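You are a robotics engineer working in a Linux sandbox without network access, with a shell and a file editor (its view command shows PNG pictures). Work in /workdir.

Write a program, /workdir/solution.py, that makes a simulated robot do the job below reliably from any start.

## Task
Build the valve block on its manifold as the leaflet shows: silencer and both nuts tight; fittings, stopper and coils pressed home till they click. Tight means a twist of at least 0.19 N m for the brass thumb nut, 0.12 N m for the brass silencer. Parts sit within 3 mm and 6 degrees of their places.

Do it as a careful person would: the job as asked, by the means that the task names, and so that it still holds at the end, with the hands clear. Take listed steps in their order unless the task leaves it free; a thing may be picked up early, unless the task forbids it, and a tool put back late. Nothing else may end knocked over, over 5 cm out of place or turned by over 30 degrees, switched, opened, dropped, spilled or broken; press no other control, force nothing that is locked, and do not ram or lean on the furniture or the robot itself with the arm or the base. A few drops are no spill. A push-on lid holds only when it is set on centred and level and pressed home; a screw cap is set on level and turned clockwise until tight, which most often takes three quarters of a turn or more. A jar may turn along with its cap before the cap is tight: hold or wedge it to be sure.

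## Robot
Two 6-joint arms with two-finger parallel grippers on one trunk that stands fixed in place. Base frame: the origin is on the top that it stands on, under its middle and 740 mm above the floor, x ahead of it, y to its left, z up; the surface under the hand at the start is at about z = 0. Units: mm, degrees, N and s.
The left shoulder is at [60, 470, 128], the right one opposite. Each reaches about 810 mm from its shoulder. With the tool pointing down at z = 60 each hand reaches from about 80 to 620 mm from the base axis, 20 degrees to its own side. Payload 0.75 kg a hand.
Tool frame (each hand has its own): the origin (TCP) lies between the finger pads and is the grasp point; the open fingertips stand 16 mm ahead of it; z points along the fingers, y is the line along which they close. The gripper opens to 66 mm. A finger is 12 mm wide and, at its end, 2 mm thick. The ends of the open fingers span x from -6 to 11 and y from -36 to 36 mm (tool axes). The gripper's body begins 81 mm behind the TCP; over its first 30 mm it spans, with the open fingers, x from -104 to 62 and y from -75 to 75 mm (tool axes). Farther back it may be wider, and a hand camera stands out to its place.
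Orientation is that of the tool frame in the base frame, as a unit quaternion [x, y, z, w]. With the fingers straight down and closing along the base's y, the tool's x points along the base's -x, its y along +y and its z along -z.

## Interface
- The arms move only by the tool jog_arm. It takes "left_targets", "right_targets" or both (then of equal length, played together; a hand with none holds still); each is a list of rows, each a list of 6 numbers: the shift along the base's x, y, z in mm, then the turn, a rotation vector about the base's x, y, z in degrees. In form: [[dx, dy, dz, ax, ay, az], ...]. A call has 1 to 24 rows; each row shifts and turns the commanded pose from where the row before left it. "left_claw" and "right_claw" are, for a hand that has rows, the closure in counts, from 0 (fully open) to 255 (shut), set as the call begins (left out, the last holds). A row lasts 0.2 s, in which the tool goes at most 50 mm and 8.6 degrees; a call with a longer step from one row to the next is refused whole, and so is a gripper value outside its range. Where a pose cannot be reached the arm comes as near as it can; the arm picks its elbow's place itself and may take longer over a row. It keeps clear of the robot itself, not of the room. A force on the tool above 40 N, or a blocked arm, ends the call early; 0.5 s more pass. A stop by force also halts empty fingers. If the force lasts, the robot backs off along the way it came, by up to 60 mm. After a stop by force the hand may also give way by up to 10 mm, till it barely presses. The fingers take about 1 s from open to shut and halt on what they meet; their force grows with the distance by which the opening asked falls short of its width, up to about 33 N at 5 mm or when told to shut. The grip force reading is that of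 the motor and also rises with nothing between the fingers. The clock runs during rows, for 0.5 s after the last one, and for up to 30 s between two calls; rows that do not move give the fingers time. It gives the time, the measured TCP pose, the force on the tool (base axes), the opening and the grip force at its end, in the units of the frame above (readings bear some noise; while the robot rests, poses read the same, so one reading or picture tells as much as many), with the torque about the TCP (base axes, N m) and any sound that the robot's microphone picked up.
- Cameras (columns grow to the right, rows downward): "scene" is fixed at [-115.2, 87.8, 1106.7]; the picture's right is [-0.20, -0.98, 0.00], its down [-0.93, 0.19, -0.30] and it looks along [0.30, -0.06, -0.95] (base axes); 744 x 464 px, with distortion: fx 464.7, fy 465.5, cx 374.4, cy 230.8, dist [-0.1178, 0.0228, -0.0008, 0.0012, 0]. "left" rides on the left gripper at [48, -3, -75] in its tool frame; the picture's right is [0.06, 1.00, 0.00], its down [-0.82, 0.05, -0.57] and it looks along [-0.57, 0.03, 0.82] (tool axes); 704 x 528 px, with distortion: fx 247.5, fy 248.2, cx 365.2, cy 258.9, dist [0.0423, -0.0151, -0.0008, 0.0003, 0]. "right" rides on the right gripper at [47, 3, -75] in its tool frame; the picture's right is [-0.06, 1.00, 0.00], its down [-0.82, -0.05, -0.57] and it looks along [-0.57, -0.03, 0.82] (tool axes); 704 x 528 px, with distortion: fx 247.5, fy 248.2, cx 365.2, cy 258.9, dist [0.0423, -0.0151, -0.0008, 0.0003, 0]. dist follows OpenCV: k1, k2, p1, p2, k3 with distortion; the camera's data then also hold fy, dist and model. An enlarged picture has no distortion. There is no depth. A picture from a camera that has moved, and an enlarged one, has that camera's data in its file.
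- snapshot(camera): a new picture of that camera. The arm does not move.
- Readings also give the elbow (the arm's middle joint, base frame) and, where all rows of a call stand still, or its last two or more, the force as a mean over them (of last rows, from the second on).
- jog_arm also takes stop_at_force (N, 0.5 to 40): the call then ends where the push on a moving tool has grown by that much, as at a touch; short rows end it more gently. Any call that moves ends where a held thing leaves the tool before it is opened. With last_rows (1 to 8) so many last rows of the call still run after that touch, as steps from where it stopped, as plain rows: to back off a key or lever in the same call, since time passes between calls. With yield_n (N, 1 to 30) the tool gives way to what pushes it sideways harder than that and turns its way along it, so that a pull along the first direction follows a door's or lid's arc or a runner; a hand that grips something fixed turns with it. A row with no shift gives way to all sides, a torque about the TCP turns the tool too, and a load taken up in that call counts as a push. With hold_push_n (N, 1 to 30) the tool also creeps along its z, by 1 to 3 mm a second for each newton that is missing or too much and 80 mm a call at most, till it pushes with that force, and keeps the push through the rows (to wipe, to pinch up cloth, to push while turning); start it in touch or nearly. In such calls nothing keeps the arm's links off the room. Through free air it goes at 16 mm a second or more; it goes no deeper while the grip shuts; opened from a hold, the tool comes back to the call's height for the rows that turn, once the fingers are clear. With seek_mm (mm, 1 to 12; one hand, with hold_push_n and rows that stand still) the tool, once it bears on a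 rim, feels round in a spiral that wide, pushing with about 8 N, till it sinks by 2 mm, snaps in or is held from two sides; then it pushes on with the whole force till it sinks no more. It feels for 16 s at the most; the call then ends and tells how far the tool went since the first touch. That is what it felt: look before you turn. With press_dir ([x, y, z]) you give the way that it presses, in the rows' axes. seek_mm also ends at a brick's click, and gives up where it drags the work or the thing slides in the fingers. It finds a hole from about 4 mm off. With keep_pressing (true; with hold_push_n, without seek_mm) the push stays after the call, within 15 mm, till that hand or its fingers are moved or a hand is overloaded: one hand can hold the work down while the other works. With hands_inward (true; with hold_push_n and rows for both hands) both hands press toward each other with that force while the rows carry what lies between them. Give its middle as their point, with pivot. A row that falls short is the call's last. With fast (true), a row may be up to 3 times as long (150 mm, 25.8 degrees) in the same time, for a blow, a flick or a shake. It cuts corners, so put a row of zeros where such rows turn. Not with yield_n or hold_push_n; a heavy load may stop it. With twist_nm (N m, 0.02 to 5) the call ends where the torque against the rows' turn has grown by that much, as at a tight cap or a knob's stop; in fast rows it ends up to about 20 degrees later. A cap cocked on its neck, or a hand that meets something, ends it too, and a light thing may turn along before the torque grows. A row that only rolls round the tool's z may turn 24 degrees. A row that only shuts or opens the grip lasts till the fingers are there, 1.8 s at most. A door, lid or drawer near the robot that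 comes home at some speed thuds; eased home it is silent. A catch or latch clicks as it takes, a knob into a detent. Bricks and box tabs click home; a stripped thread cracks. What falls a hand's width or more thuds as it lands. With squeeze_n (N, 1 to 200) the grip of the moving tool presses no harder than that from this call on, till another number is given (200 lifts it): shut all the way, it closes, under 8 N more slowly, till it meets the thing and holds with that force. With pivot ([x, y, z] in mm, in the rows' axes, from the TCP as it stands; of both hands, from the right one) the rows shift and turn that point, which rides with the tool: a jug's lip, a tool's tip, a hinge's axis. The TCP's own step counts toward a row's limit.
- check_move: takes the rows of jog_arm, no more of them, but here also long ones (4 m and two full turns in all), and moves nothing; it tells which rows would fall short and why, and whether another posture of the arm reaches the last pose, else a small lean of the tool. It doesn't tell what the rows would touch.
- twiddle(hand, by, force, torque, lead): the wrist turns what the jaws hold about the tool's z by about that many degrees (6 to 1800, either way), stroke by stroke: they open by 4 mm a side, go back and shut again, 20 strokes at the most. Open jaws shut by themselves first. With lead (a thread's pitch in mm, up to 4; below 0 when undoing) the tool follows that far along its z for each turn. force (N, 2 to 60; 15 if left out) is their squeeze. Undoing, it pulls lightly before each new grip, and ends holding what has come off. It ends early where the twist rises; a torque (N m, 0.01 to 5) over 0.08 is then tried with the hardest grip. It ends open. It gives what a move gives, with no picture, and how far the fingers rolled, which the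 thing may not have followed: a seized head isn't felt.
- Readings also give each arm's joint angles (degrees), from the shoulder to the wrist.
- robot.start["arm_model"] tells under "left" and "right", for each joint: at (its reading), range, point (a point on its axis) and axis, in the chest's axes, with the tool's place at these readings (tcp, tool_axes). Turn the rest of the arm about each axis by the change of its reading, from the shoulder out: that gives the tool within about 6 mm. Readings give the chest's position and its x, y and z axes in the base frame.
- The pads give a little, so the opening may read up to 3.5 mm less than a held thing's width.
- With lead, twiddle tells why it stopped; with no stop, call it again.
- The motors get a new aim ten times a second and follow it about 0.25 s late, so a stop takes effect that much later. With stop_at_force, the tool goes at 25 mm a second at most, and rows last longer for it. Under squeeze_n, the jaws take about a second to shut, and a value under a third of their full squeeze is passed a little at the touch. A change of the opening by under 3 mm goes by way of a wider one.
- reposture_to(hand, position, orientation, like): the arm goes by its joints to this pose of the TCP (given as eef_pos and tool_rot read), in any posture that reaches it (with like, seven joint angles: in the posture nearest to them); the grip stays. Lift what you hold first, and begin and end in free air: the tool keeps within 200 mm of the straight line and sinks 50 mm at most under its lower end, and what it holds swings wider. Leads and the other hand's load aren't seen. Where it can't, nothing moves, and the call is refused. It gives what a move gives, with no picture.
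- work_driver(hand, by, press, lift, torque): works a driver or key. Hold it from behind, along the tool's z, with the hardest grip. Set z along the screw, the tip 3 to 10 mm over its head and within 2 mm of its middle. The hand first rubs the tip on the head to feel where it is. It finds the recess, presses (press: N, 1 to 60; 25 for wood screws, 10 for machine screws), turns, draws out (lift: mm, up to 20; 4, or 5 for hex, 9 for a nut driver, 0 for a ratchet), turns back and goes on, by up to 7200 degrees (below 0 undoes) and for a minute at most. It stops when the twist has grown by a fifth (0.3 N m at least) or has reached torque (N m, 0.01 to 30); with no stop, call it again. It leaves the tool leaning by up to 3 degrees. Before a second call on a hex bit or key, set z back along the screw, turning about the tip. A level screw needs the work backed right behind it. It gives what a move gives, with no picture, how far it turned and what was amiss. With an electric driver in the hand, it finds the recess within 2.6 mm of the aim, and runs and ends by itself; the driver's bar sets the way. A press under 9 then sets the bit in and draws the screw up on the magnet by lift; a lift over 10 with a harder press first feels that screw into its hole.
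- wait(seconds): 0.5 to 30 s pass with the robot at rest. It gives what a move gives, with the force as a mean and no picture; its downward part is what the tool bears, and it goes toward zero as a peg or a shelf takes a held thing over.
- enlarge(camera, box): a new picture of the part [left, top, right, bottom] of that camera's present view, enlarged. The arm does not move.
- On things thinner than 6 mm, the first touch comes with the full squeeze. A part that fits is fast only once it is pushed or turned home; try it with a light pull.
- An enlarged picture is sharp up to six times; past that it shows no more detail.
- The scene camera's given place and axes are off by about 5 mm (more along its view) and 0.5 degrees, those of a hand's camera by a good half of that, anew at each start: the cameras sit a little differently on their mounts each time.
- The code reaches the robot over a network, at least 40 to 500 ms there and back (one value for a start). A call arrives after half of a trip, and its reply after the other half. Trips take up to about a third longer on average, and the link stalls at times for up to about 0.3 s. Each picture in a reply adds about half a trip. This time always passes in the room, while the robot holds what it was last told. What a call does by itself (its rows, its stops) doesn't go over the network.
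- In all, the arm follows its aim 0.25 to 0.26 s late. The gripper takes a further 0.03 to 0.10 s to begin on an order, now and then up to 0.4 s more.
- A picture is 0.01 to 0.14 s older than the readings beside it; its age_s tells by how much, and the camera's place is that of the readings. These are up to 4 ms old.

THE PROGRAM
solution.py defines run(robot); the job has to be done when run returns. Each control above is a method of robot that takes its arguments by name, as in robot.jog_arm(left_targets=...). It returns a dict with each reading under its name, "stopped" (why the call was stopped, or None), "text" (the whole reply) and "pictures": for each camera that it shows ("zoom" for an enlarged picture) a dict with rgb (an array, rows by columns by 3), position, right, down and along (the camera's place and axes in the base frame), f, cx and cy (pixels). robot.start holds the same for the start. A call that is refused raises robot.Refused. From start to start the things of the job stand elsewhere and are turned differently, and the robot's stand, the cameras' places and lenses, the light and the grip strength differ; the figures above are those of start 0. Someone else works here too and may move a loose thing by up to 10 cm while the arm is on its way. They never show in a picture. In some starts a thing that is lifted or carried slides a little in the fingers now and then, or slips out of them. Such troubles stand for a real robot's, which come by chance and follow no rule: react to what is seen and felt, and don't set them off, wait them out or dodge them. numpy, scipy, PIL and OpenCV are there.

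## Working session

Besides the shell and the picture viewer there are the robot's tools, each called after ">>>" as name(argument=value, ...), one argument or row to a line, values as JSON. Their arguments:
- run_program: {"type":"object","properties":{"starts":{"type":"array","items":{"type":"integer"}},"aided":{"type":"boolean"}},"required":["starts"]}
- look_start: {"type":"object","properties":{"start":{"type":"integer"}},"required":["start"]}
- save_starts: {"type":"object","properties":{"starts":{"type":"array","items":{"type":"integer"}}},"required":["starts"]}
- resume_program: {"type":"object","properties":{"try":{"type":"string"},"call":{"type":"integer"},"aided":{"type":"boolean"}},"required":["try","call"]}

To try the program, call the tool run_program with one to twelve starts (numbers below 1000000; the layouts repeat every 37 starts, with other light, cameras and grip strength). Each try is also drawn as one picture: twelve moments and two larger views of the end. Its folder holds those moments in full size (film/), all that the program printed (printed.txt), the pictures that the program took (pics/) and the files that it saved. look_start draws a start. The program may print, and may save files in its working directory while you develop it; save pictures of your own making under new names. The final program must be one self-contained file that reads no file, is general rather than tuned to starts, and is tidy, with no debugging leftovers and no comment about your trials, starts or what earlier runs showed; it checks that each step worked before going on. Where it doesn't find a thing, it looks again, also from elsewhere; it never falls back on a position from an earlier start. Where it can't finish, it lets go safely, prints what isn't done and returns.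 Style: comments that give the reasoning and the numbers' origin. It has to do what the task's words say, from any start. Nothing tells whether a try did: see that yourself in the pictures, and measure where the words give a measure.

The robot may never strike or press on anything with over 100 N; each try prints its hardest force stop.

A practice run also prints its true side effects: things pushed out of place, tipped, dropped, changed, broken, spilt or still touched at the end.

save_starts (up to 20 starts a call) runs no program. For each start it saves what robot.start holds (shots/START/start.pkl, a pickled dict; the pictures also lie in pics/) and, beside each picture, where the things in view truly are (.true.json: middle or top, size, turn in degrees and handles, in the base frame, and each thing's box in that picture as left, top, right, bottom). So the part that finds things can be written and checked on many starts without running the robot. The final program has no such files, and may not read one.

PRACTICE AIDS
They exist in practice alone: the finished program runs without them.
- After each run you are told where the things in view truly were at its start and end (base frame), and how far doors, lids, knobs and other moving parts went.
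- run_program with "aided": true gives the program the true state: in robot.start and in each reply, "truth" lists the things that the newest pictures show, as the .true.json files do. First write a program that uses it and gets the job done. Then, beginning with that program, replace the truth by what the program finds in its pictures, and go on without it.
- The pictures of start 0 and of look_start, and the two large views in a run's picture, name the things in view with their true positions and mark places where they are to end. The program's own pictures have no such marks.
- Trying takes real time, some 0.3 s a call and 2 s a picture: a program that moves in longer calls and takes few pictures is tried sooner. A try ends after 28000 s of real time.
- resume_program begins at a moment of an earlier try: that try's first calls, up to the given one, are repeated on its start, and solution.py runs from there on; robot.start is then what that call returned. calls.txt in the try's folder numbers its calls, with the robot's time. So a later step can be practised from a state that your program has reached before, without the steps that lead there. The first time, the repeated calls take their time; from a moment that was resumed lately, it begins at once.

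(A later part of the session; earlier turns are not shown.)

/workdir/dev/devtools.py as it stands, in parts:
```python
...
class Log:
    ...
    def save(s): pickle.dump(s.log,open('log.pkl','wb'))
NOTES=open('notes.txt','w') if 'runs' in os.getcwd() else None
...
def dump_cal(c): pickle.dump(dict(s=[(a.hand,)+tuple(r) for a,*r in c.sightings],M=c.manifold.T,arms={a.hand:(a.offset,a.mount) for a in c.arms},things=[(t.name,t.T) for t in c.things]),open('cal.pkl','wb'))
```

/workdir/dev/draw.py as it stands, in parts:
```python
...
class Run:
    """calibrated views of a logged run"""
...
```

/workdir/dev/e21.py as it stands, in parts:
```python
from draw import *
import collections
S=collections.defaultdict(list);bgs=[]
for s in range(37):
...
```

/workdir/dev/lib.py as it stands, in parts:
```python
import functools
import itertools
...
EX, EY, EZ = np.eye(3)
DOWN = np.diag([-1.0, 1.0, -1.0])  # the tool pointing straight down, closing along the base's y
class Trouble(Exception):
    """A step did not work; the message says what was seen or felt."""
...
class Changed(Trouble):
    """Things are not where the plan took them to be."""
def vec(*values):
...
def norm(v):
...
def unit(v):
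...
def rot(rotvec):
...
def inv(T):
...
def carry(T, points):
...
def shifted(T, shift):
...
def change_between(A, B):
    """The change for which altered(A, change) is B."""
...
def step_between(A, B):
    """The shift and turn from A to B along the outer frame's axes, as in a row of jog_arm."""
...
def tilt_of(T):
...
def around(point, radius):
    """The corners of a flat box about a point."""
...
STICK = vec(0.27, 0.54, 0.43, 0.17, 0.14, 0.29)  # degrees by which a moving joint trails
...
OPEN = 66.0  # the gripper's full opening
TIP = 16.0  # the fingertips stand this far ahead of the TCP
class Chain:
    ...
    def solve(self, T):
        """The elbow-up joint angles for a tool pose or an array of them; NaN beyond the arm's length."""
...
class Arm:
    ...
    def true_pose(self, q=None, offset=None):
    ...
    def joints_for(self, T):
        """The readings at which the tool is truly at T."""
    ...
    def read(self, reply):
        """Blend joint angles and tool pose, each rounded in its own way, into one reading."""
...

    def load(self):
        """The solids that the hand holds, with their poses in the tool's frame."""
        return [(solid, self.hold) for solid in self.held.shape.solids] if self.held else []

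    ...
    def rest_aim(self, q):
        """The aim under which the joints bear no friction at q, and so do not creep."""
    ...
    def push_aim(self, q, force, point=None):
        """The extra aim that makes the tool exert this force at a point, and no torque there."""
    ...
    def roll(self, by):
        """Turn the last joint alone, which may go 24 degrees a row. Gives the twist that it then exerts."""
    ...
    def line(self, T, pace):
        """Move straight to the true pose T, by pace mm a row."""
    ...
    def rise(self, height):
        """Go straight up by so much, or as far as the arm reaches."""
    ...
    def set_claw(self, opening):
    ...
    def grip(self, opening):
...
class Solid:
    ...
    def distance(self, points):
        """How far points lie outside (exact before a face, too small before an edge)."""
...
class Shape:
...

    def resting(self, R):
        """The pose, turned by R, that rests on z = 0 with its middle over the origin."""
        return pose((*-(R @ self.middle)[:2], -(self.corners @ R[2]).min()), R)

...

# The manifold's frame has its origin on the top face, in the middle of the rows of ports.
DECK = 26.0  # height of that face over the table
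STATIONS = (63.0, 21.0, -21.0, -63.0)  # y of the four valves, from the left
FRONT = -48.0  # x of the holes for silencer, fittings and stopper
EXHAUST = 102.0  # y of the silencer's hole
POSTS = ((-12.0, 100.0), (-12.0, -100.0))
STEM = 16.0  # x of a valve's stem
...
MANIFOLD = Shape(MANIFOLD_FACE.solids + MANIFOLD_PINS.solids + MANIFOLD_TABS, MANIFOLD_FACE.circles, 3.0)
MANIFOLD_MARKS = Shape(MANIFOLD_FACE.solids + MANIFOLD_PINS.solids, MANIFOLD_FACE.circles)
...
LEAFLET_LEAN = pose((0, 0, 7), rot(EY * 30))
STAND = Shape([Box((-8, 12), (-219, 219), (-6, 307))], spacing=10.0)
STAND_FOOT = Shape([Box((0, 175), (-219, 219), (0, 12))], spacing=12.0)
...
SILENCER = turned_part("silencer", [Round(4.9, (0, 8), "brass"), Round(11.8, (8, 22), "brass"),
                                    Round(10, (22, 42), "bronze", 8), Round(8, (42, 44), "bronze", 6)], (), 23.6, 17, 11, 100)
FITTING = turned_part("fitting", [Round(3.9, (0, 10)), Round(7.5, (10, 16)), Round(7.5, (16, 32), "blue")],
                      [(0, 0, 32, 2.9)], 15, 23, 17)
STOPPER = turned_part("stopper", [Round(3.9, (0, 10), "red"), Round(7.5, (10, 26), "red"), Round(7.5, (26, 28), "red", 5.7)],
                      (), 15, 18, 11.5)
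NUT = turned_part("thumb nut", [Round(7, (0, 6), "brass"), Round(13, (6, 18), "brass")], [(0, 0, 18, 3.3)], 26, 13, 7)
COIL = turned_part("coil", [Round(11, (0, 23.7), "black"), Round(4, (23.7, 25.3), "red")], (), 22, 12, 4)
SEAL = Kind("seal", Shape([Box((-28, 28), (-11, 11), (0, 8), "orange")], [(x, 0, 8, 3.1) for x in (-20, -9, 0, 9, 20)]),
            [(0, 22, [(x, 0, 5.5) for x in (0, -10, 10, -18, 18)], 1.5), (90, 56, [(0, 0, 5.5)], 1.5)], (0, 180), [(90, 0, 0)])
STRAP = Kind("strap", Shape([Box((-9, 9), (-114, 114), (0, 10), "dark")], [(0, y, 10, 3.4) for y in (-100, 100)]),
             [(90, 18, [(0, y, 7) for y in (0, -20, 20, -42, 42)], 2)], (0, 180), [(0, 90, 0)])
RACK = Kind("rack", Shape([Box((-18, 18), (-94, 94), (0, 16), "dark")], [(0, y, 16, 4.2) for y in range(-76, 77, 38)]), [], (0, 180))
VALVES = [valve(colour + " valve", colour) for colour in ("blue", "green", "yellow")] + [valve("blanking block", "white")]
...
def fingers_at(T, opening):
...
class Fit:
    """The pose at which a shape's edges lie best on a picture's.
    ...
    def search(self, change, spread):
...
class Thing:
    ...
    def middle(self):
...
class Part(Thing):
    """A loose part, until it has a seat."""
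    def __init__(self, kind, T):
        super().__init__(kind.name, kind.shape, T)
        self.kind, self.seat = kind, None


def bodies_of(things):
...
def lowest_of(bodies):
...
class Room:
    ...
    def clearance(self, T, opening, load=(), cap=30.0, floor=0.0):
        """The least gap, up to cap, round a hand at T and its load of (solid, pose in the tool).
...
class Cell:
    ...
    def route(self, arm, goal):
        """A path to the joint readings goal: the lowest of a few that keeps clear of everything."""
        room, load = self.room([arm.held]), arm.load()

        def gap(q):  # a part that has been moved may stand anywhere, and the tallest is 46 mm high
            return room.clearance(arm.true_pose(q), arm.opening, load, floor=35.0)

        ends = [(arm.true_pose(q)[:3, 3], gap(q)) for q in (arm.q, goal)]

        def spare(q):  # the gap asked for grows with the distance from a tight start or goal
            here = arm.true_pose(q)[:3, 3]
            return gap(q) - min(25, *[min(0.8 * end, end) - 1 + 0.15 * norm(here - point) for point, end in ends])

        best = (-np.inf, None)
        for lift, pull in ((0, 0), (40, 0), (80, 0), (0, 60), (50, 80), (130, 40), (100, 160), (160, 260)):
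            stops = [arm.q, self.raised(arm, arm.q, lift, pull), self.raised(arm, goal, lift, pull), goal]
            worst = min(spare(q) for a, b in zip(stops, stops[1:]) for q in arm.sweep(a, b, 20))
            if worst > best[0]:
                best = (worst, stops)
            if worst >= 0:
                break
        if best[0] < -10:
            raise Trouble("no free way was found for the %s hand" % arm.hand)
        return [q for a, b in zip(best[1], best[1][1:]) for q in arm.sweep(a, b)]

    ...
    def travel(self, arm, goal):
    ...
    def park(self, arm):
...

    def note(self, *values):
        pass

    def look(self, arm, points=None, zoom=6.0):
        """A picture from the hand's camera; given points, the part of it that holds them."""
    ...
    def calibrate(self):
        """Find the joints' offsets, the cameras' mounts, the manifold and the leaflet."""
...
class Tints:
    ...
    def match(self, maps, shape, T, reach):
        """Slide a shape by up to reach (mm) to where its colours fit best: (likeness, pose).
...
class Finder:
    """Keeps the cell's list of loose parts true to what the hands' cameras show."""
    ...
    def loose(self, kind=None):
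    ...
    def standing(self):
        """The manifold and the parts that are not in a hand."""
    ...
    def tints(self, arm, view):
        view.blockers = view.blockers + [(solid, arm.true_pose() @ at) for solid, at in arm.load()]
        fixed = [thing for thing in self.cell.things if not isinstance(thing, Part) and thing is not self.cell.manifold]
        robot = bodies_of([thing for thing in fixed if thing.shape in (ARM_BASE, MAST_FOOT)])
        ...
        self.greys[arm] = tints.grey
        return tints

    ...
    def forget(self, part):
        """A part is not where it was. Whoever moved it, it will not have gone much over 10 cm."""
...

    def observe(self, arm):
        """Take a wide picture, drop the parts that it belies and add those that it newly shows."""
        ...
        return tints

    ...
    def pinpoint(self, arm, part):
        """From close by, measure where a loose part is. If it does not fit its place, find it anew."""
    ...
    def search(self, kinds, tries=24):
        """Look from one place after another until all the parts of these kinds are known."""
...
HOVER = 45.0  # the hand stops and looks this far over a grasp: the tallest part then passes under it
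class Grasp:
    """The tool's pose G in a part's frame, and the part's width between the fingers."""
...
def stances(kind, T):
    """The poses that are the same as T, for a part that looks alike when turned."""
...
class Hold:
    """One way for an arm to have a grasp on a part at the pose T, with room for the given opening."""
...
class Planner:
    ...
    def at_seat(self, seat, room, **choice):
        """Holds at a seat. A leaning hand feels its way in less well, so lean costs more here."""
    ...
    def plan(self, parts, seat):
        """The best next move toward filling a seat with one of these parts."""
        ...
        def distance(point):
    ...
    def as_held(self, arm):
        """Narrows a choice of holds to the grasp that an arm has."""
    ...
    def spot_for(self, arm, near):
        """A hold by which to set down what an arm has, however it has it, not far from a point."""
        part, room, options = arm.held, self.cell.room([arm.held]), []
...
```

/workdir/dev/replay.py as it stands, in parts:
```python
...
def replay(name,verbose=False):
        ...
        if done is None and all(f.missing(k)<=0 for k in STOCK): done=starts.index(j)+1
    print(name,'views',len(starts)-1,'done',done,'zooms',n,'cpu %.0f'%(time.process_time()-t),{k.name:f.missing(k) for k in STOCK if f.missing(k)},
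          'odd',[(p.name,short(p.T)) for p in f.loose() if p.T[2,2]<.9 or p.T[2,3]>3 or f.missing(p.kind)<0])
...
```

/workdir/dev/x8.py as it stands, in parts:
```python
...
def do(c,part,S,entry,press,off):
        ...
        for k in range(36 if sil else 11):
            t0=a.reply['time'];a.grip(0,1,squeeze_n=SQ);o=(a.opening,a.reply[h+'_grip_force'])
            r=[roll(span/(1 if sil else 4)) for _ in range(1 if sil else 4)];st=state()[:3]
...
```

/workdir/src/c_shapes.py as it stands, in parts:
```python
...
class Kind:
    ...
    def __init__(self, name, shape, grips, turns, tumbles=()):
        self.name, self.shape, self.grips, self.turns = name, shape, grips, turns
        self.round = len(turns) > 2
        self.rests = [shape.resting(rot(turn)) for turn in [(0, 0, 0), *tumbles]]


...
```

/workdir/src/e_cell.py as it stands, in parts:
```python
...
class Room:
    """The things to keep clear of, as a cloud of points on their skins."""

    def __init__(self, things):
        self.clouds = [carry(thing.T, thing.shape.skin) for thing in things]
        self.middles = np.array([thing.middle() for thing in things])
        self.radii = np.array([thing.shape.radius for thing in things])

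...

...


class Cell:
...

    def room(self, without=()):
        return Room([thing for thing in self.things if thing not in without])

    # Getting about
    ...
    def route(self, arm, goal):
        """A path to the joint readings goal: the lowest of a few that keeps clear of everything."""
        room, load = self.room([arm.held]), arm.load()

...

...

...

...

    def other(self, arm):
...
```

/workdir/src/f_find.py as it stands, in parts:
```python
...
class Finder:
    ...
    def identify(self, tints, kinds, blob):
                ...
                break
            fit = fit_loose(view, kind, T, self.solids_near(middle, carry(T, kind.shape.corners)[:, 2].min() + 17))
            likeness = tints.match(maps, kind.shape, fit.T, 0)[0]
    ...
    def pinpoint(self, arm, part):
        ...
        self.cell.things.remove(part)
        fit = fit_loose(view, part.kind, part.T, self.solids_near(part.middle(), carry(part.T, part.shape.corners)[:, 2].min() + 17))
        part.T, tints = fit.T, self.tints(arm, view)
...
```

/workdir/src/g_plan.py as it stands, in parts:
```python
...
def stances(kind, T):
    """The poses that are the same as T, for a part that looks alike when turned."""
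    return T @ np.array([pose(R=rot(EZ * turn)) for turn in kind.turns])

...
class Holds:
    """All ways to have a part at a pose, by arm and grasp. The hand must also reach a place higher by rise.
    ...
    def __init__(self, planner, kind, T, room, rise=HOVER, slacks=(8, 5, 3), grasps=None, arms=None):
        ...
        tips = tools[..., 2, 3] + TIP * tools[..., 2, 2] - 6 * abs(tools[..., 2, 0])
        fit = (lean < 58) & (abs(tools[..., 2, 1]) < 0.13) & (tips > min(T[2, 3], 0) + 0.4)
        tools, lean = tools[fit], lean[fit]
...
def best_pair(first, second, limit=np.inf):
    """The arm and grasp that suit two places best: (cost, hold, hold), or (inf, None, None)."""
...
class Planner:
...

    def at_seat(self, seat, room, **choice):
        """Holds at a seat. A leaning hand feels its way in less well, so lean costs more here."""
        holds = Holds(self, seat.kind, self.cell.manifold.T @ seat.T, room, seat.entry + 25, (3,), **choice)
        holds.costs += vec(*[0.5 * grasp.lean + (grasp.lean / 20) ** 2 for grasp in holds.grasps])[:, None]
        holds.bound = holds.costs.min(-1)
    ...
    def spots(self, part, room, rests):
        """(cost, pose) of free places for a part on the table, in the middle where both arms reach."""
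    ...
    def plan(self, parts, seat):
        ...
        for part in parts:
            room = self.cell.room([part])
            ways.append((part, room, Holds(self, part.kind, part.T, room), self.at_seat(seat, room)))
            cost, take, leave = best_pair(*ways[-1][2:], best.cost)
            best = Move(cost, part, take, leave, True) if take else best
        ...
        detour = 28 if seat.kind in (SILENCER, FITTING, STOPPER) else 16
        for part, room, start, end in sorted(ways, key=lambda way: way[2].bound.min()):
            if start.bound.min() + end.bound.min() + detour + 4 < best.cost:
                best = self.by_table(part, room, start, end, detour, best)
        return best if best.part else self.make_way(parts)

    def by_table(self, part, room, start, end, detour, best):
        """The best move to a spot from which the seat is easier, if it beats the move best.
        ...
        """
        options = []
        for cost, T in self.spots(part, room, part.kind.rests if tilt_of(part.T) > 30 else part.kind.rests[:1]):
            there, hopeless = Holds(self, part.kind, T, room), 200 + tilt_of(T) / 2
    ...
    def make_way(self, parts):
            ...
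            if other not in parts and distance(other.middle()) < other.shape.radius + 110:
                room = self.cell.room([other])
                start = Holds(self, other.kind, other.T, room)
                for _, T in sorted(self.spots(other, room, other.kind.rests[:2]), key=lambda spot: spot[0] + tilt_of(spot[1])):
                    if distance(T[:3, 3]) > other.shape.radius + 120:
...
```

```bash
cd /workdir; cat > src/h_feel.py <<'E'


# ----------------------------------------------------------------------------------------------
# Feeling a part into its place
# ----------------------------------------------------------------------------------------------

SHOULDER = vec(0, 1, 0, 0, 0, 0)
PUSH = 8.0  # N; the joints' friction takes about three of them
GUESSES = np.stack(np.meshgrid(*[np.arange(-4, 4.01, 0.2)] * 2), -1).reshape(-1, 2)  # where a hole may truly be


def swept(a, b):
    """How surely a stroke from a to b falls into a hole at each of the guesses; the play is about 0.4 mm."""
    along = np.clip((GUESSES - a) @ (b - a) / max((b - a) @ (b - a), 1e-9), 0, 1)
    return np.exp(-((GUESSES - a - along[:, None] * (b - a)) ** 2).sum(1) / 0.4 ** 2)


class Probe:
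    """Moves a frame that rides with the tool (hold) toward the pose goal, in touch with things.

    The big joints stick and then jump by millimetres. So the shoulder only bears down, and the
    light wrist joints steer: a millimetre costs them just 0.3 degrees of lean.
    """

    def __init__(self, arm, hold, goal):
        self.arm, self.hold, self.goal = arm, hold, goal

    def pose(self):
        return self.arm.true_pose() @ self.hold

    def miss(self):
        return step_between(self.goal, self.pose())

    def jacobian(self):
        return self.arm.chain.jacobian(self.arm.q + self.arm.offset, self.pose()[:3, 3])

    def sidestep(self, shift, yaw=0.0):
        """The change of the joints for a level shift and a turn about the upright."""
        step, joints = np.zeros(6), [1, 3, 4, 5]
        step[joints] = np.linalg.solve(self.jacobian()[[0, 1, 2, 5]][:, joints], np.r_[shift, 0, yaw])
        return step

    def pushing(self, force):
        arm = self.arm
        return arm.rest_aim(arm.q) + arm.push_aim(arm.q + arm.offset, -EZ * force, self.pose()[:3, 3])

    def send(self, aims):
        if not self.arm.send(aims):
            raise Trouble("the %s arm was stopped: %s" % (self.arm.hand, self.arm.why))

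    def push(self, force):
        self.send([self.pushing(force)] * 2)

    def go_over(self, height, pace):
        self.arm.line(shifted(self.goal @ inv(self.hold), EZ * height), pace)

    def centre(self, height, within, yaw_within):
        """Steer so that landing at this height will hit the goal. A dying shake frees the wrist of its friction."""
        for _ in range(3):
            slope, miss = self.jacobian()[:3, 1], self.miss()
            shift = -miss[:2] - slope[:2] * (height - miss[2]) / slope[2]
            if norm(shift) < within and abs(miss[5]) < yaw_within:
                break
            step = self.sidestep(shift, -miss[5] * (yaw_within < 90)) * (1 - SHOULDER)
            aim, shake = self.arm.rest_aim(self.arm.q + step), np.where(step < 0, -1, 1) * vec(0, 0, 0, 0.25, 0.2, 0.3)
            self.send([aim + shake * size * (-1) ** k for k, size in enumerate(np.linspace(1.8, 0.5, 6))] + [aim])

    def land(self, height):
        """Lower the shoulder alone, as if to go 3.5 mm under this height."""
        way = (self.miss()[2] - height + 3.5) / -self.jacobian()[2, 1]
        aim = self.arm.rest_aim(self.arm.q) + SHOULDER * STICK
        self.send([aim + SHOULDER * way * share for share in (0, 0.33, 0.66, 1)])

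    def feel(self, caught):
        """Drag the part to and fro until it sinks under the height caught; tell whether it did.

        Each stroke crosses the likeliest places not yet crossed. The aim runs ahead of the part
        on a leash, whose length adapts to the friction.
        """
        spread = (GUESSES ** 2).sum(1) / 2
        belief = np.exp(-spread / 0.9 ** 2) + 0.1 * np.exp(-spread / 1.8 ** 2)  # the cameras' errors, mostly and at worst
        strokes = [length * vec(np.cos(a), np.sin(a)) for a in np.arange(32) * np.pi / 16 for length in (1.5, 2.5, 3.5)]
        leash, drift = 2.0, np.zeros(2)
        self.push(PUSH)
        for _ in range(20):
            here = self.miss()[:2]
            if self.miss()[2] < caught or norm(here) > 7:
                break
            stroke = max(strokes, key=lambda way: belief @ swept(here, here + way) / (3 + norm(way)))
            aim, step = self.pushing(PUSH), self.sidestep(stroke + unit(stroke) * leash + drift)
            self.send([aim + step * share for share in (0.5, 0.75, 1)])
            short = here + stroke - self.miss()[:2]
            leash, drift = np.clip(leash + 0.5 * short @ unit(stroke), 0.5, 6), np.clip(drift + 0.25 * short, -2, 2)
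            belief *= 1 - 0.85 * swept(here, self.miss()[:2])
            self.arm.trace.append((*(here + stroke), *self.miss()[:3]))  # note
        return self.miss()[2] < caught and norm(self.miss()[:2]) < 7

    def sink(self, height):
        """Go straight down to this height, wherever the hole has put the part."""
        if self.miss()[2] > height + 0.5:
            self.arm.line(shifted(self.arm.true_pose(), EZ * (height - self.miss()[2])), 4)

    def press(self, forces, done):
        """Push ever harder until done(), or until the hand skids."""
        start = self.miss()
        for force in forces:
            if done() or norm((self.miss() - start)[:2]) > 3.5:
                break
            self.push(force)

    def relax(self):
        self.send([self.arm.rest_aim(self.arm.q)] * 2)
E
cat > src/i_job.py <<'E'


# ----------------------------------------------------------------------------------------------
# The job
# ----------------------------------------------------------------------------------------------

class Seat:
    """A part's place on the manifold.

    The part meets its hole or its pins entry mm over that place, and is surely in once it is lower
    than caught. There it either slides home, or clicks, or is screwed. base is the seat under it,
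    where the part goes on to another part and not on to the manifold.
    """

    def __init__(self, name, kind, at, entry, clicks=False, thread=None, base=None):
        self.name, self.kind, self.T, self.entry = name, kind, pose(at), entry
        self.clicks, self.thread, self.base = clicks, thread, base
        self.caught = entry - (2.3 if kind is SILENCER else 4.5)  # the silencer's thread begins 4 mm down
        self.part, self.fast, self.done = None, not (clicks or thread), False


class Thread:
    """pitch in mm, the twist that counts as tight in N m, and the height for the fingertips over the seat."""

    def __init__(self, pitch, twist, tips):
        self.pitch, self.twist, self.tips = pitch, twist, tips


def leaflet_steps():
    """The seats in the leaflet's order; stations are counted from the left."""
    stations = list(enumerate(STATIONS, 1))
    valves = [Seat(kind.name, kind, (0, y, 8), 8) for kind, y in zip(VALVES, STATIONS)]
    return [Seat("silencer", SILENCER, (FRONT, EXHAUST, -8), 8, thread=Thread(1.25, 0.12, 13.0)),
            *[Seat("fitting %d" % k, FITTING, (FRONT, y, -10), 10, clicks=True) for k, y in stations[:3]],
            Seat("stopper", STOPPER, (FRONT, STATIONS[3], -10), 10, clicks=True),
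            *[Seat("seal %d" % k, SEAL, (0, y, 0), 16) for k, y in stations],
            *valves,
            Seat("strap", STRAP, (POSTS[0][0], 0, 36), 24),
            *[Seat(side + " nut", NUT, (x, y, 46), 14, thread=Thread(1.0, 0.19, 8.5)) for side, (x, y) in zip(("left", "right"), POSTS)],
            *[Seat("coil %d" % k, COIL, (STEM, y, 36), 18, clicks=True, base=valves[k - 1]) for k, y in stations[:3]]]


def clicked(arm):
    """Whether the last thing heard was a snap; a part that comes out again pops."""
    return arm.sounds.rfind("snap") > arm.sounds.rfind("pop")


class Job:
    def __init__(self, robot):
        self.seats = leaflet_steps()
        stock = collections.Counter([RACK] + [seat.kind for seat in self.seats])
        self.cell = Cell(robot)
        self.finder, self.planner = Finder(self.cell, stock), Planner(self.cell)
        self.busy = None  # the hold that is being tried

    def place_of(self, seat):
        return self.cell.manifold.T @ seat.T

    def over(self, arm, tool, height):
        self.cell.travel(arm, arm.joints_for(shifted(tool, EZ * height)))

    # Taking and leaving

    def pick(self, part, hold):
        arm, cell, self.busy = hold.arm, self.cell, hold
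        arm.set_claw(OPEN)
        self.over(arm, hold.tool, HOVER)
        self.finder.pinpoint(arm, part)
        T = min(stances(part.kind, part.T), key=lambda stance: norm(change_between(hold.T, stance)[3:]))
        tool, change = T @ hold.grasp.G, change_between(hold.T, T)
        if (norm(change[:3]) > 10 or norm(change[3:]) > 12 or arm.margin(arm.joints_for(tool)) < 0
                or cell.room([part]).clearance(tool, hold.opening, cap=2.0, floor=-20.0) < 0.5):
            raise Changed("the %s does not lie as it seemed to" % part.name)
        tool = shifted(tool, EZ * max(0, 0.5 + min(T[2, 3], 0) - lowest_of(fingers_at(tool, hold.opening))))
        arm.set_claw(hold.opening)
        arm.line(shifted(tool, EZ * 10), 14)
        arm.line(tool, 4)
        miss = change_between(tool, arm.true_pose())
        if norm(miss[:3]) > 5:
            raise Trouble("the fingers stopped %.0f mm from their place at the %s" % (norm(miss[:3]), part.name))
        arm.grip(0)
        cell.note("gripped", part.name, miss[:3], arm.opening, arm.reply[arm.hand + "_grip_force"])
        if not -4.5 < arm.opening - hold.grasp.width < 2.5:  # the pads give by up to 3.5 mm
            raise Trouble("the fingers shut to %.0f mm on the %s" % (arm.opening, part.name))
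        place = inv(arm.true_pose()) @ T
        arm.held, arm.width = part, hold.grasp.width
        arm.hold = shifted(place, -EY * (place @ hold.grasp.G)[1, 3])  # shutting fingers centre it
        arm.rise(HOVER)

    def look_in_hand(self, arm, beside=()):
        """Measure how the part sits in the fingers. Gives the view, and whether it sits as was thought."""
        part = arm.held
        view = self.cell.look(arm, np.vstack([*beside, around(carry(arm.true_pose() @ arm.hold, part.shape.middle), part.shape.radius + 8)]))
        tool, pads = arm.true_pose(), inv(arm.hold) @ pose((0, 0, 10))
        # Between flat pads a part can slide along them and swivel about the closing axis, and little else.
        near, far = (Fit(view, part.shape, tool @ arm.hold, spread, pivot=pads) for spread in ((1.2, 1, 1.2, 1, 3, 1.5), (4, 1, 4, 1.5, 10, 2)))
        fit = far if far.support > near.support + 0.08 else near
        self.cell.note("in hand", part.name, near.support, far.support, change_between(tool @ arm.hold @ pads, fit.T @ pads), arm.opening)
        if fit.support < 0.35:
            return view, False
        change = change_between(arm.hold, inv(tool) @ fit.T)
        arm.hold = inv(tool) @ fit.T
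        return view, norm(change[:3]) < 4 and norm(change[3:]) < 5

    def release(self, probe, opening):
        arm = probe.arm
        probe.relax()
        arm.held.T, arm.held = probe.pose(), None
        arm.grip(opening)
        arm.rise(HOVER)
        arm.grip(OPEN)

    def set_down(self, hold):
        """Stand the held part on the table, after a look that the spot is still bare."""
        arm, self.busy = hold.arm, hold
        for _ in range(3):
            self.over(arm, hold.T @ inv(arm.hold), HOVER)
            self.look_in_hand(arm)
            self.finder.observe(arm)
            tool = hold.T @ inv(arm.hold)
            if (arm.margin(arm.joints_for(tool)) > 0
                    and self.cell.room([arm.held]).clearance(tool, hold.opening, arm.load(), 2.0, -20.0) > 1):
                break
            hold = self.planner.spot_for(arm, hold.T[:3, 3])
        else:
            raise Trouble("no bare spot was found for the %s" % arm.held.name)
        probe, part = Probe(arm, arm.hold, hold.T), arm.held
        probe.go_over(10, 14)
        probe.go_over(3, 4)
        probe.land(0)
        probe.push(6)
        self.cell.note("set down", part.name, probe.miss())
        self.release(probe, hold.opening)
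        part.T = shifted(hold.T, (part.T - hold.T)[:3, 3] * (1, 1, 0))

    # Seating

    def sight(self, view, seat, beside):
        """The seat's pose as this view shows it, so that the arm's own errors cancel."""
        base = seat.base.part if seat.base else self.cell.manifold
        S, others = self.place_of(seat), [thing for thing in self.finder.standing() if thing not in (base, seat.part)]
        blockers = bodies_of([thing for thing in others if norm(thing.middle() - S[:3, 3]) < 200]) + beside
        fit = Fit(view, base.shape if seat.base else MANIFOLD_MARKS, base.T, (1.5, 1.5, 1.5, 0.3, 0.3, 0.3), blockers, inv(base.T) @ S)
        self.cell.note("sight", fit.support, fit.count, change_between(S, fit.T @ inv(base.T) @ S))
        return fit.T @ inv(base.T) @ S if fit.support > 0.4 else S

    def insert(self, hold, seat):
        """Feel the held part into its seat, take it as far down as it goes, and let go of it."""
        arm, part, S, self.busy = hold.arm, hold.arm.held, self.place_of(seat), hold
        for _ in range(5):
            self.over(arm, hold.T @ inv(arm.hold), seat.entry + 25)
            view, steady = self.look_in_hand(arm, [around(S[:3, 3] + EZ * seat.entry, 40)])
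            if not steady:
                hold = self.planner.at_seat(seat, self.cell.room([part]), **self.planner.as_held(arm)).best(0)
                if not hold:
                    raise Changed("the %s has slid too far in the fingers" % part.name)
                continue
            probe = Probe(arm, arm.hold, self.sight(view, seat, arm.load(arm.true_pose())) @ inv(S) @ hold.T)
            arm.sounds = ""
            if self.enter(probe, seat):
                break
            probe.relax()
            arm.rise(seat.entry + 25 - probe.miss()[2])
        else:
            raise Trouble("the %s did not go in" % part.name)
        if seat.clicks:
            probe.press((8, 8, 11, 14, 18), lambda: clicked(arm))
        elif seat.thread:
            probe.push(PUSH)
        self.cell.note("pressed", probe.miss(), arm.sounds)
        part.seat, seat.part = seat, part
        self.release(probe, hold.opening)
        seat.fast = clicked(arm) if seat.clicks else not seat.thread

    def enter(self, probe, seat):
        # Holes 40 mm apart allow over a degree of yaw; those of the strap, 200 mm apart, a quarter of one.
        within = (0.4, 0.15) if seat.kind is STRAP else (0.6, 180 if seat.kind.round else 0.5)
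        probe.go_over(seat.entry + 2.5, 8)
        probe.centre(seat.entry, *within)
        self.cell.note("centred", probe.miss())
        probe.land(seat.entry)
        probe.arm.trace = [probe.miss()[:3]]  # note
        found = probe.feel(seat.caught)
        self.cell.note("felt", found, probe.miss(), "tool", probe.arm.true_pose()[:3, :3].T @ (probe.miss()[:3] * (1, 1, 0)), len(probe.arm.trace) - 1, *[vec(*t).round(1) for t in probe.arm.trace])
        if found and not seat.thread:
            probe.sink(3.0 if seat.clicks else 1.5)
            self.cell.note("sunk", probe.miss())
        if found and seat.kind is STRAP:  # with one end on its stud and the other not, it has swivelled or skewed
            self.look_in_hand(probe.arm)
            probe.hold = probe.arm.hold
            self.cell.note("strap", probe.miss())
            return norm(probe.miss()[3:]) < 3.5 and abs(probe.miss()[5]) < 1.2 and probe.miss()[2] < 10
        return found

    def height_in(self, arm, seat):
        """How far over its seat a part is seen. One that is not in at all counts as loose again."""
        part, S = seat.part, self.place_of(seat)
        view = self.cell.look(arm, around(S[:3, 3] + EZ * seat.entry / 2, max(45, part.shape.radius + 10)))
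        seen = self.sight(view, seat, [(solid, shifted(S, EZ * height)) for solid in part.shape.solids for height in (0, seat.entry)])
        others = bodies_of([thing for thing in self.finder.standing() if thing is not part and norm(thing.middle() - S[:3, 3]) < 200])
        fit = max((Fit(view, part.shape, shifted(seen, EZ * height), (0.8, 0.8, 2, 1.5, 1.5, 0.01 if part.kind.round else 1), others, np.eye(4), -0.5)
                   for height in np.arange(0, seat.entry + 1, 4)), key=lambda fit: fit.support)
        miss = change_between(seen, fit.T)
        self.cell.note("height", seat.name, fit.support, fit.count, miss)
        if fit.support < 0.45 or miss[2] > seat.caught + 1 or norm(miss[:2]) > 3:
            part.T, part.seat, seat.part = S @ inv(seen) @ fit.T, None, None
            if fit.support < 0.45:
                self.finder.lose(part)
            raise Trouble("the %s is not in its seat" % part.name)
        part.T, part.seen = shifted(S, EZ * max(miss[2], 0)), fit.T
        return miss[2]

    def press_home(self, seat):
        """Push on a part's top with the tips of the shut fingers."""
        top = seat.kind.shape.top()
        pokes = [Grasp(pose(EZ * top - R[:, 2] * TIP, R), 0.0) for R in [rot(EY * lean) @ DOWN for lean in range(-30, 31, 5)]]
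        holds = self.planner.at_seat(seat, self.cell.room([seat.part]), grasps=pokes)
        hold = self.busy = min(filter(None, map(holds.best, range(holds.bound.size))), key=lambda hold: hold.cost, default=None)
        if not hold:
            raise Trouble("no hand can press on the %s" % seat.name)
        arm = hold.arm
        self.over(arm, hold.tool, seat.entry + 25)
        height = self.height_in(arm, seat)
        probe = Probe(arm, inv(hold.grasp.G), shifted(hold.T, seat.part.seen[:3, 3] - seat.part.T[:3, 3]))
        arm.grip(0)
        arm.sounds = ""
        probe.go_over(height + 3, 8)
        probe.centre(height, 1.0, 180)
        probe.land(height)
        probe.press((8, 11, 14, 18, 23, 28) if seat.clicks else (8, 8, 11, 11), lambda: clicked(arm))
        self.cell.note("poked", probe.miss(), arm.sounds)
        # A part that takes 28 N at its full depth had clicked before, though it was not heard.
        seat.fast = seat.fast or clicked(arm) or height < 0.8
        probe.relax()
        arm.rise(HOVER)
        arm.grip(OPEN)
        return arm

    def longest_stroke(self, seat, opening):
        """The upright hold from which a hand can roll farthest round a part, and how far that is."""
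        room, rolls, best = self.cell.room([seat.part]), np.arange(-164, 165, 4), (0, 0, None)
        grasp, S = Grasp(pose(EZ * (seat.thread.tips + TIP), DOWN), opening), self.place_of(seat)
        for arm in self.cell.arms:
            low, high = (arm.joints_for(shifted(S @ grasp.G, EZ * rise)) * vec(1, 1, 1, 1, 1, 0) for rise in (0, seat.kind.shape.height))
            margin = min(arm.margin(low), arm.margin(high), 20)
            if margin > -0.99:
                tools = [arm.true_pose(low + vec(0, 0, 0, 0, 0, roll)) for roll in rolls]
                for free, run in itertools.groupby(tools, lambda tool: room.clearance(tool, opening, cap=3.0) > 2.5):
                    run = list(run)
                    stroke = 4 * (len(run) - 1)
                    if free and stroke + margin > best[0]:
                        best = (stroke + margin, stroke, Hold(arm, grasp, run[0] @ inv(grasp.G), opening, 0))
        if best[1] < 20:
            raise Trouble("no hand has room to turn the %s" % seat.name)
        return best[2], best[1]

    def tighten(self, seat):
        """Turn a part stroke by stroke until the fingers slip on it.

        Under the full grip they slip at 0.25 to 0.4 N m, which is over what is asked and does the
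        thread no harm. The twist is the last joint's, less the friction that it shows on the way back.
        """
        thread, width = seat.thread, seat.kind.grips[0][1]
        hold, stroke = self.longest_stroke(seat, width + 8)
        arm, self.busy = hold.arm, hold
        arm.set_claw(OPEN)
        self.over(arm, hold.tool, seat.kind.shape.height)
        height = self.height_in(arm, seat)
        home = shifted(hold.tool, seat.part.seen[:3, 3] - seat.part.T[:3, 3])
        arm.set_claw(hold.opening)
        arm.line(shifted(home, EZ * 10), 10)
        arm.line(home, 4)
        steps, friction, twists = -(-stroke // 60), 0.15, [0.0]  # a short slip does not drag the hand aside
        for _ in range(int((height / thread.pitch + 2) * 360 / stroke) + 2):
            arm.grip(0)
            if not -4.5 < arm.opening - width < 2.5:
                raise Trouble("the fingers shut to %.0f mm on the %s" % (arm.opening, seat.name))
            for _ in range(steps):
                twists.append(arm.roll(stroke / steps) - friction)
                seat.fast = sorted(twists[-4:])[-2] > 0.16 and max(twists[-4:]) > max(thread.twist + 0.04, 0.2)
                if seat.fast:
                    break
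            arm.grip(hold.opening)
            if seat.fast:
                break
            friction += 0.4 * (-arm.roll(-stroke) - friction)
            if norm(step_between(home, arm.true_pose())[:3]) > 2.5:
                arm.line(home, 3)
        self.cell.note("twists", arm.hand, stroke, friction, step_between(home, arm.true_pose())[:3], vec(*twists))
        arm.rise(HOVER)
        arm.grip(OPEN)
        return arm

    def finish(self, seat, arm):
        """See that a part in its seat is right down and fast, and work at it until it is."""
        for _ in range(3):
            if arm and self.height_in(arm, seat) < 1.8 and seat.fast:
                seat.part.T, seat.done = self.place_of(seat), True
                return
            arm = self.tighten(seat) if seat.thread else self.press_home(seat)
        raise Trouble("the %s does not go home" % seat.name)

    # The whole

    def fetch(self, seat):
        """Bring a part one move nearer to this seat. Gives the arm that did."""
        finder = self.finder
        finder.search([seat.kind], 6 if finder.loose(seat.kind) else 24)
        parts = finder.loose(seat.kind)
        if not parts:
            raise Trouble("no %s was found" % seat.kind.name)
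        on_top = [part for part in parts if part.middle()[2] > DECK + 3 and norm(part.middle() - self.cell.manifold.middle()) < 140]
        move = self.planner.plan(on_top or parts, seat)
        self.cell.note("==", seat.name, move.part.name, move.part.T, move.take.arm.hand, "lean", move.take.grasp.lean, "w", move.take.grasp.width, "cost", move.cost, "home" if move.home else move.leave.T)
        self.pick(move.part, move.take)
        if move.home:
            self.insert(move.leave, seat)
        else:
            self.set_down(move.leave)
        return move.take.arm

    def recover(self, trouble):
        """After trouble, leave the hands empty, open and clear of the work."""
        hold, self.busy = self.busy, None
        if not hold:
            return
        arm = hold.arm
        if not isinstance(trouble, (Changed, Dropped)):
            self.planner.failed[arm].append(hold.tool)
        for _ in range(3):
            try:
                if arm.held and arm.opening < 4:
                    part, arm.held = arm.held, None
                    part.T = arm.true_pose() @ arm.hold
                    self.finder.lose(part)
                if arm.held:
                    arm.rise(30)
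                    self.set_down(self.planner.spot_for(arm, arm.true_pose()[:3, 3]))
                else:
                    arm.grip(max(arm.opening, min(hold.opening, arm.opening + 8)))
                    arm.rise(HOVER)
                    arm.grip(OPEN)
                return
            except Trouble as further:
                trouble = further
                self.cell.note("TROUBLE again", trouble)
        raise trouble

    def fill(self, seat):
        for _ in range(12):
            try:
                arm = None if seat.part else self.fetch(seat)
                if seat.part:
                    self.finish(seat, arm)
                self.busy = None
                if seat.done:
                    return
            except Trouble as trouble:
                print("%s: %s" % (seat.name, trouble))
                self.cell.note("TROUBLE", trouble)
                self.recover(trouble)
        raise Trouble("the %s could not be fitted" % seat.name)

    def work(self):
        self.cell.calibrate()
        self.finder.search(list(self.finder.stock), 14)
        for seat in self.seats:
            self.fill(seat)

    def stand_back(self):
        for arm in self.cell.arms:
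            self.cell.park(arm)


def run(robot):
    job = Job(robot)
    for step in (job.work, job.stand_back):
        try:
            step()
        except (Trouble, robot.Refused) as trouble:
            print("Stopped: %s." % trouble)
    left = [seat.name for seat in job.seats if not seat.done]
    print("Not done: %s." % ", ".join(left) if left else "The valve block is built.")
E
python3 - <<'E'
p='/workdir/src/a_geometry.py';s=open(p).read()
s=s.replace("import functools","import collections\nimport functools");open(p,'w').write(s)
p='/workdir/src/b_arm.py';s=open(p).read()
s=s.replace('''    def load(self):
        """The solids that the hand holds, with their poses in the tool's frame."""
        return [(solid, self.hold) for solid in self.held.shape.solids] if self.held else []''','''    def load(self, tool):
        """The solids that the hand holds, as (solid, pose), with the tool at the given pose."""
        return [(solid, tool @ self.hold) for solid in self.held.shape.solids] if self.held else []''')
open(p,'w').write(s)
p='/workdir/src/e_cell.py';s=open(p).read()
s=s.replace("arm.load()","arm.load(np.eye(4))")
s=s.replace("        self.kind, self.seat = kind, None\n","        self.kind, self.seat = kind, None\n        self.seen = None  # its pose in the last close look at it in its seat\n")
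s=s.replace('''    def note(self, *values):
        pass

''','''    def note(self, *values):  # note
        pass  # note
  # note
''')
open(p,'w').write(s)
p='/workdir/src/i_job.py';s=open(p).read()
s=s.replace("arm.load(), 2.0","arm.load(np.eye(4)), 2.0");open(p,'w').write(s)
p='/workdir/src/f_find.py';s=open(p).read()
s=s.replace("view.blockers + [(solid, arm.true_pose() @ at) for solid, at in arm.load()]","view.blockers + arm.load(arm.true_pose())")
s=s.replace('''    def observe(self, arm):''','''    def lose(self, part):
        self.fallen.add(part.kind)
        self.forget(part)

    def observe(self, arm):''')
open(p,'w').write(s)
p='/workdir/src/c_shapes.py';s=open(p).read()
s=s.replace('''    def resting(self, R):''','''    def top(self):
        """The height of the face over its origin."""
        return max(solid.high[2] for solid in self.solids if solid.distance(EZ * solid.middle[2]) < 0)

    def resting(self, R):''')
open(p,'w').write(s)
E
cat > tools/build.py <<'E'
import glob,sys,re
src=''.join(open(f).read() for f in sorted(glob.glob('/workdir/src/*.py')))
open('/workdir/dev/lib.py','w').write(src)
if len(sys.argv)>1 and sys.argv[1]=='final':
    out=''.join(l for l in src.splitlines(True) if not l.rstrip().endswith('# note') and not re.match(r'\s*(self\.)?(cell\.)?note\(',l))
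    compile(out,'s','exec');open('/workdir/solution.py','w').write(out)
elif len(sys.argv)>1: open('/workdir/solution.py','w').write(src+'\n\n'+open('/workdir/dev/devtools.py').read()+'\n\n'+open(sys.argv[1]).read())
E
cat > dev/full.py <<'E'
import traceback
_run=run;_init=Job.__init__;JOBS=[]
def _keep(self,robot): _init(self,robot);JOBS.append(self)
Job.__init__=_keep
_fill=Job.fill
def _fill2(self,seat):
    dump_cal(self.cell);self.cell.robot.save();_fill(self,seat)
Job.fill=_fill2
_print=print
def print(*a,**k):
    if k or a[0].startswith(('Stopped','The valve')): _print(*a,**k)
def run(robot):
    robot=Log(robot)
    try: _run(robot)
    except Exception: traceback.print_exc(file=NOTES);NOTES.flush();_print('CRASH')
    finally:
        robot.save()
        if JOBS and JOBS[0].cell.manifold: dump_cal(JOBS[0].cell)
E
cat > dev/plans.py <<'E'
# offline: plan the whole job on replayed surveys
from replay import *
for n in sys.argv[1].split(','):
    try: c0=pickle.load(open('/tmp/%s.pkl'%n,'rb'))
    except Exception:
        c,f,R=replay(n);c0=[(t.name,t.T) for t in c.things];pickle.dump(c0,open('/tmp/%s.pkl'%n,'wb'))
    R=Run(n);R.check_move=lambda **k:{'text':''};J=Job(R);c=J.cell
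    for a in c.arms: a.offset,a.mount=R.cal['arms'][a.hand]
    c.manifold=Thing('manifold',MANIFOLD,R.M);c.things.append(c.manifold);K={k.name:k for k in J.finder.stock}
    for name,T in c0:
        if name in K: c.things.append(Part(K[name],T))
        elif name=='leaflet': c.things+=[Thing(name,STAND,T),Thing('foot',STAND_FOOT,T@inv(LEAFLET_LEAN))]
    out=[];t=time.process_time()
    for s in J.seats:
        o=s.name[:3]+':'
        for k in range(5):
            try: m=J.planner.plan(J.finder.loose(s.kind),s)
            except Trouble as e: o+=str(e);break
            o+='%s%.0f%s(%.0f)'%(m.take.arm.hand[0],m.take.grasp.lean,'W'*(m.take.grasp.width>50),m.cost);m.part.T=m.leave.T
            if m.home:
                m.part.seat=s;s.part=m.part
                if s.thread: h,st=J.longest_stroke(s,s.kind.grips[0][1]+8);o+='%s%d'%(h.arm.hand[0].upper(),st)
                break
            o+='[%.0f,%.0f,t%.0f]'%(*m.leave.T[:2,3],tilt_of(m.leave.T))
        out.append(o)
    print(n,R.M[:2,3].round(),'cpu %.0f'%(time.process_time()-t),' '.join(out))
E
python3 tools/build.py; cd dev; python3 plans.py 016_start1,016_start18,016_start31 2>&1 | tail -20
```

```text
  c0 leaflet 1.00 96 [np.float64(1.0), np.float64(1.0)] @(503 -70 9 h5 t30)
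016_start1 views 14 done 6 zooms 45 cpu 23 {} odd []
016_start1 [313. -66.] cpu 53 sil:r0(5)L52 fit:r0(1) fit:r0(1) fit:r0(1) sto:r0(5) sea:l5(20) sea:r0(12) sea:l0(33)[200,0,t0]r0(11) sea:l0W(41)[170,60,t0]r0W(16) blu:l5(16) gre:l0(7) yel:l15W(20) bla:r5W(12) str:l0(13) lef:l0(3)L328 rig:r0(1)R328 coi:r0(4) coi:r0(4) coi:r0(4)
  c0 leaflet 1.00 95 [np.float64(1.0), np.float64(1.0)] @(504 22 9 h1 t30)
016_start18 views 14 done 6 zooms 35 cpu 20 {} odd [('silencer', '@(207 -257 16 h170 t101)')]
016_start18 [314.  30.] cpu 16 sil:r50(72)L52 fit:l5(8) fit:r0(2) fit:r0(2) sto:r0(7) sea:l5(20) sea:l0(11) sea:l0(12) sea:l0W(18) blu:l0W(5) gre:l0(3) yel:l0(3) bla:l0W(7) str:r0(10) lef:l0(2)L328 rig:r0(1)R328 coi:l10(14) coi:r10(18) coi:r0(4)
  c0 leaflet 1.00 81 [np.float64(0.98), np.float64(1.0)] @(457 -107 10 h-2 t29)
016_start31 views 14 done 7 zooms 56 cpu 31 {} odd [('fitting', '@(287 -385 7 h-6 t92)')]
016_start31 [ 267. -120.] cpu 79 sil:r0(4)L56 fit:r0(1) fit:r0(1) fit:r55(60)[350,-90,t0]r0(1) sto:r0(6) sea:r5(20) sea:r0(12) sea:l0(33)[350,0,t0]r0(11) sea:r0W(17) blu:l0W(7) gre:r0(3) yel:l0(22)[170,60,t0]r0(2) bla:l0(25)[170,60,t0]r0W(5) str:l10(21) lef:r0(1)L328 rig:r0(1)R328 coi:r0(4) coi:r0(4) coi:r0(5)
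```

```bash
cd /workdir; python3 - <<'E'
p='/workdir/src/e_cell.py';s=open(p).read()
s=s.replace('''    """The things to keep clear of, as a cloud of points on their skins."""

    def __init__(self, things):
        self.clouds = [carry(thing.T, thing.shape.skin) for thing in things]
''','''    """The things to keep clear of, as a cloud of points on their skins; only those over the height above."""

    def __init__(self, things, above):
        self.clouds = [carry(thing.T, thing.shape.skin) for thing in things]
        self.clouds = [cloud[cloud[:, 2] > above] for cloud in self.clouds]
''')
s=s.replace('''    def room(self, without=()):
        return Room([thing for thing in self.things if thing not in without])
''','''    def room(self, part, T=None):
        """The room round a part. Given its pose, what it stands on is left out: fingertips may come close to that."""
        return Room([thing for thing in self.things if thing is not part], -1.0 if T is None else part.shape.bottom(T) + 2)
''')
s=s.replace("self.room([arm.held])","self.room(arm.held)")
open(p,'w').write(s)
p='/workdir/src/c_shapes.py';s=open(p).read()
s=s.replace('''    def top(self):''','''    def bottom(self, T):
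        return carry(T, self.corners)[:, 2].min()

    def top(self):''')
open(p,'w').write(s)
p='/workdir/src/f_find.py';s=open(p).read()
s=s.replace("carry(T, kind.shape.corners)[:, 2].min() + 17","kind.shape.bottom(T) + 17").replace("carry(part.T, part.shape.corners)[:, 2].min() + 17","part.shape.bottom(part.T) + 17")
open(p,'w').write(s)
p='/workdir/src/i_job.py';s=open(p).read()
s=s.replace("cell.room([part]).clearance(tool, hold.opening, cap=2.0","cell.room(part, T).clearance(tool, hold.opening, cap=2.0")
s=s.replace("self.cell.room([arm.held]).clearance","self.cell.room(arm.held).clearance")
s=s.replace("self.planner.at_seat(seat, self.cell.room([part]), **","self.planner.at_seat(seat, part, **")
s=s.replace("self.planner.at_seat(seat, self.cell.room([seat.part]), grasps=pokes)","self.planner.at_seat(seat, seat.part, grasps=pokes)")
s=s.replace("self.cell.room([seat.part]), np.arange","self.cell.room(seat.part), np.arange")
s=s.replace("0.5 + min(T[2, 3], 0) - lowest_of","0.5 + part.shape.bottom(T) - lowest_of")
open(p,'w').write(s)
p='/workdir/src/g_plan.py';s=open(p).read()
s=s.replace('''    def at_seat(self, seat, room, **choice):
        """Holds at a seat. A leaning hand feels its way in less well, so lean costs more here."""
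        holds = Holds(self, seat.kind, self.cell.manifold.T @ seat.T, room, seat.entry + 25, (3,), **choice)
        holds.costs += vec(*[0.5 * grasp.lean + (grasp.lean / 20) ** 2 for grasp in holds.grasps])[:, None]''','''    def at_seat(self, seat, part, **choice):
        """Holds at a seat. A leaning hand feels its way in less well, so lean costs more here."""
        S = self.cell.manifold.T @ seat.T
        holds = Holds(self, seat.kind, S, self.cell.room(part, S), seat.entry + 25, (3,), **choice)
        holds.costs += vec(*[0.4 * grasp.lean + (grasp.lean / 10) ** 2 for grasp in holds.grasps])[:, None]''')
s=s.replace('''            room = self.cell.room([part])
            ways.append((part, room, Holds(self, part.kind, part.T, room), self.at_seat(seat, room)))
            cost, take, leave = best_pair(*ways[-1][2:], best.cost)''','''            ways.append((part, self.at_rest(part), self.at_seat(seat, part)))
            cost, take, leave = best_pair(*ways[-1][1:], best.cost)''')
s=s.replace('''        for part, room, start, end in sorted(ways, key=lambda way: way[2].bound.min()):''','''        for part, start, end in sorted(ways, key=lambda way: way[1].bound.min()):''')
s=s.replace("self.by_table(part, room, start, end, detour, best)","self.by_table(part, start, end, detour, best)").replace("def by_table(self, part, room, start","def by_table(self, part, start")
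s=s.replace('''        options = []
        for cost, T in self.spots(part, room, part.kind.rests if''','''        room, options = self.cell.room(part), []
        for cost, T in self.spots(part, room, part.kind.rests if''')
s=s.replace('''                room = self.cell.room([other])
                start = Holds(self, other.kind, other.T, room)
''','''                room, start = self.cell.room(other), self.at_rest(other)
''')
s=s.replace("self.cell.room([arm.held])","self.cell.room(arm.held)")
s=s.replace('''    def at_seat(self''','''    def at_rest(self, part):
        return Holds(self, part.kind, part.T, self.cell.room(part, part.T))

    def at_seat(self''',1)
s=s.replace("(tips > min(T[2, 3], 0) + 0.4)","(tips > kind.shape.bottom(T) + 0.4)")
s=s.replace('''    return T @ np.array([pose(R=rot(EZ * turn)) for turn in kind.turns])''','''    return T @ kind.spins''')
open(p,'w').write(s)
p='/workdir/src/c_shapes.py';s=open(p).read()
s=s.replace("        self.round = len(turns) > 2\n","        self.round = len(turns) > 2\n        self.spins = np.array([pose(R=rot(EZ * turn)) for turn in turns])\n")
open(p,'w').write(s)
E
python3 tools/build.py; cd dev; python3 -m cProfile -s tottime plans.py 016_start31 2>&1 | head -22 | cut -c1-330
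```

```text
016_start31 [ 267. -120.] cpu 28 sil:r0(4)L56 fit:r0(1) fit:r0(1) fit:r55(60)[350,-90,t0]r0(1) sto:r0(6) sea:r10(14) sea:r0(3) sea:l0(24)[350,0,t0]r0(3) sea:r0W(17) blu:l0W(7) gre:r0(3) yel:l0(22)[170,60,t0]r0(2) bla:l0(25)[170,60,t0]r0W(5) str:l5(20) lef:r0(1)L328 rig:r0(1)R328 coi:r0(3) coi:r0(2) coi:r0(3)
         6692862 function calls (6675984 primitive calls) in 28.417 seconds

   Ordered by: internal time

   ncalls  tottime  percall  cumtime  percall filename:lineno(function)
   444374    8.957    0.000    8.957    0.000 {method 'reduce' of 'numpy.ufunc' objects}
    10884    6.901    0.001   23.449    0.002 lib.py:866(clearance)
   208670    5.097    0.000    5.138    0.000 lib.py:70(carry)
     9670    0.893    0.000    1.199    0.000 lib.py:174(solve)
        5    0.888    0.178    1.169    0.234 lib.py:1605(spots)
    60744    0.542    0.000    0.718    0.000 shape_base.py:220(vstack)
    85917    0.433    0.000    0.433    0.000 {built-in method builtins.abs}
     2383    0.366    0.000    2.452    0.001 lib.py:1523(__init__)
    97721    0.309    0.000    0.587    0.000 _linalg.py:2623(norm)
    60613    0.233    0.000    0.416    0.000 lib.py:394(distance)
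    60603    0.214    0.000    0.441    0.000 lib.py:66(inv)
   115236    0.193    0.000    0.263    0.000 _twodim_base_impl.py:176(eye)
    27363    0.160    0.000    0.160    0.000 {Rodrigues}
    28726    0.137    0.000    0.137    0.000 {built-in method numpy.array}
   101199    0.129    0.000    0.366    0.000 lib.py:58(pose)
    19361    0.123    0.000    0.144    0.000 shape_base.py:380(stack)
```

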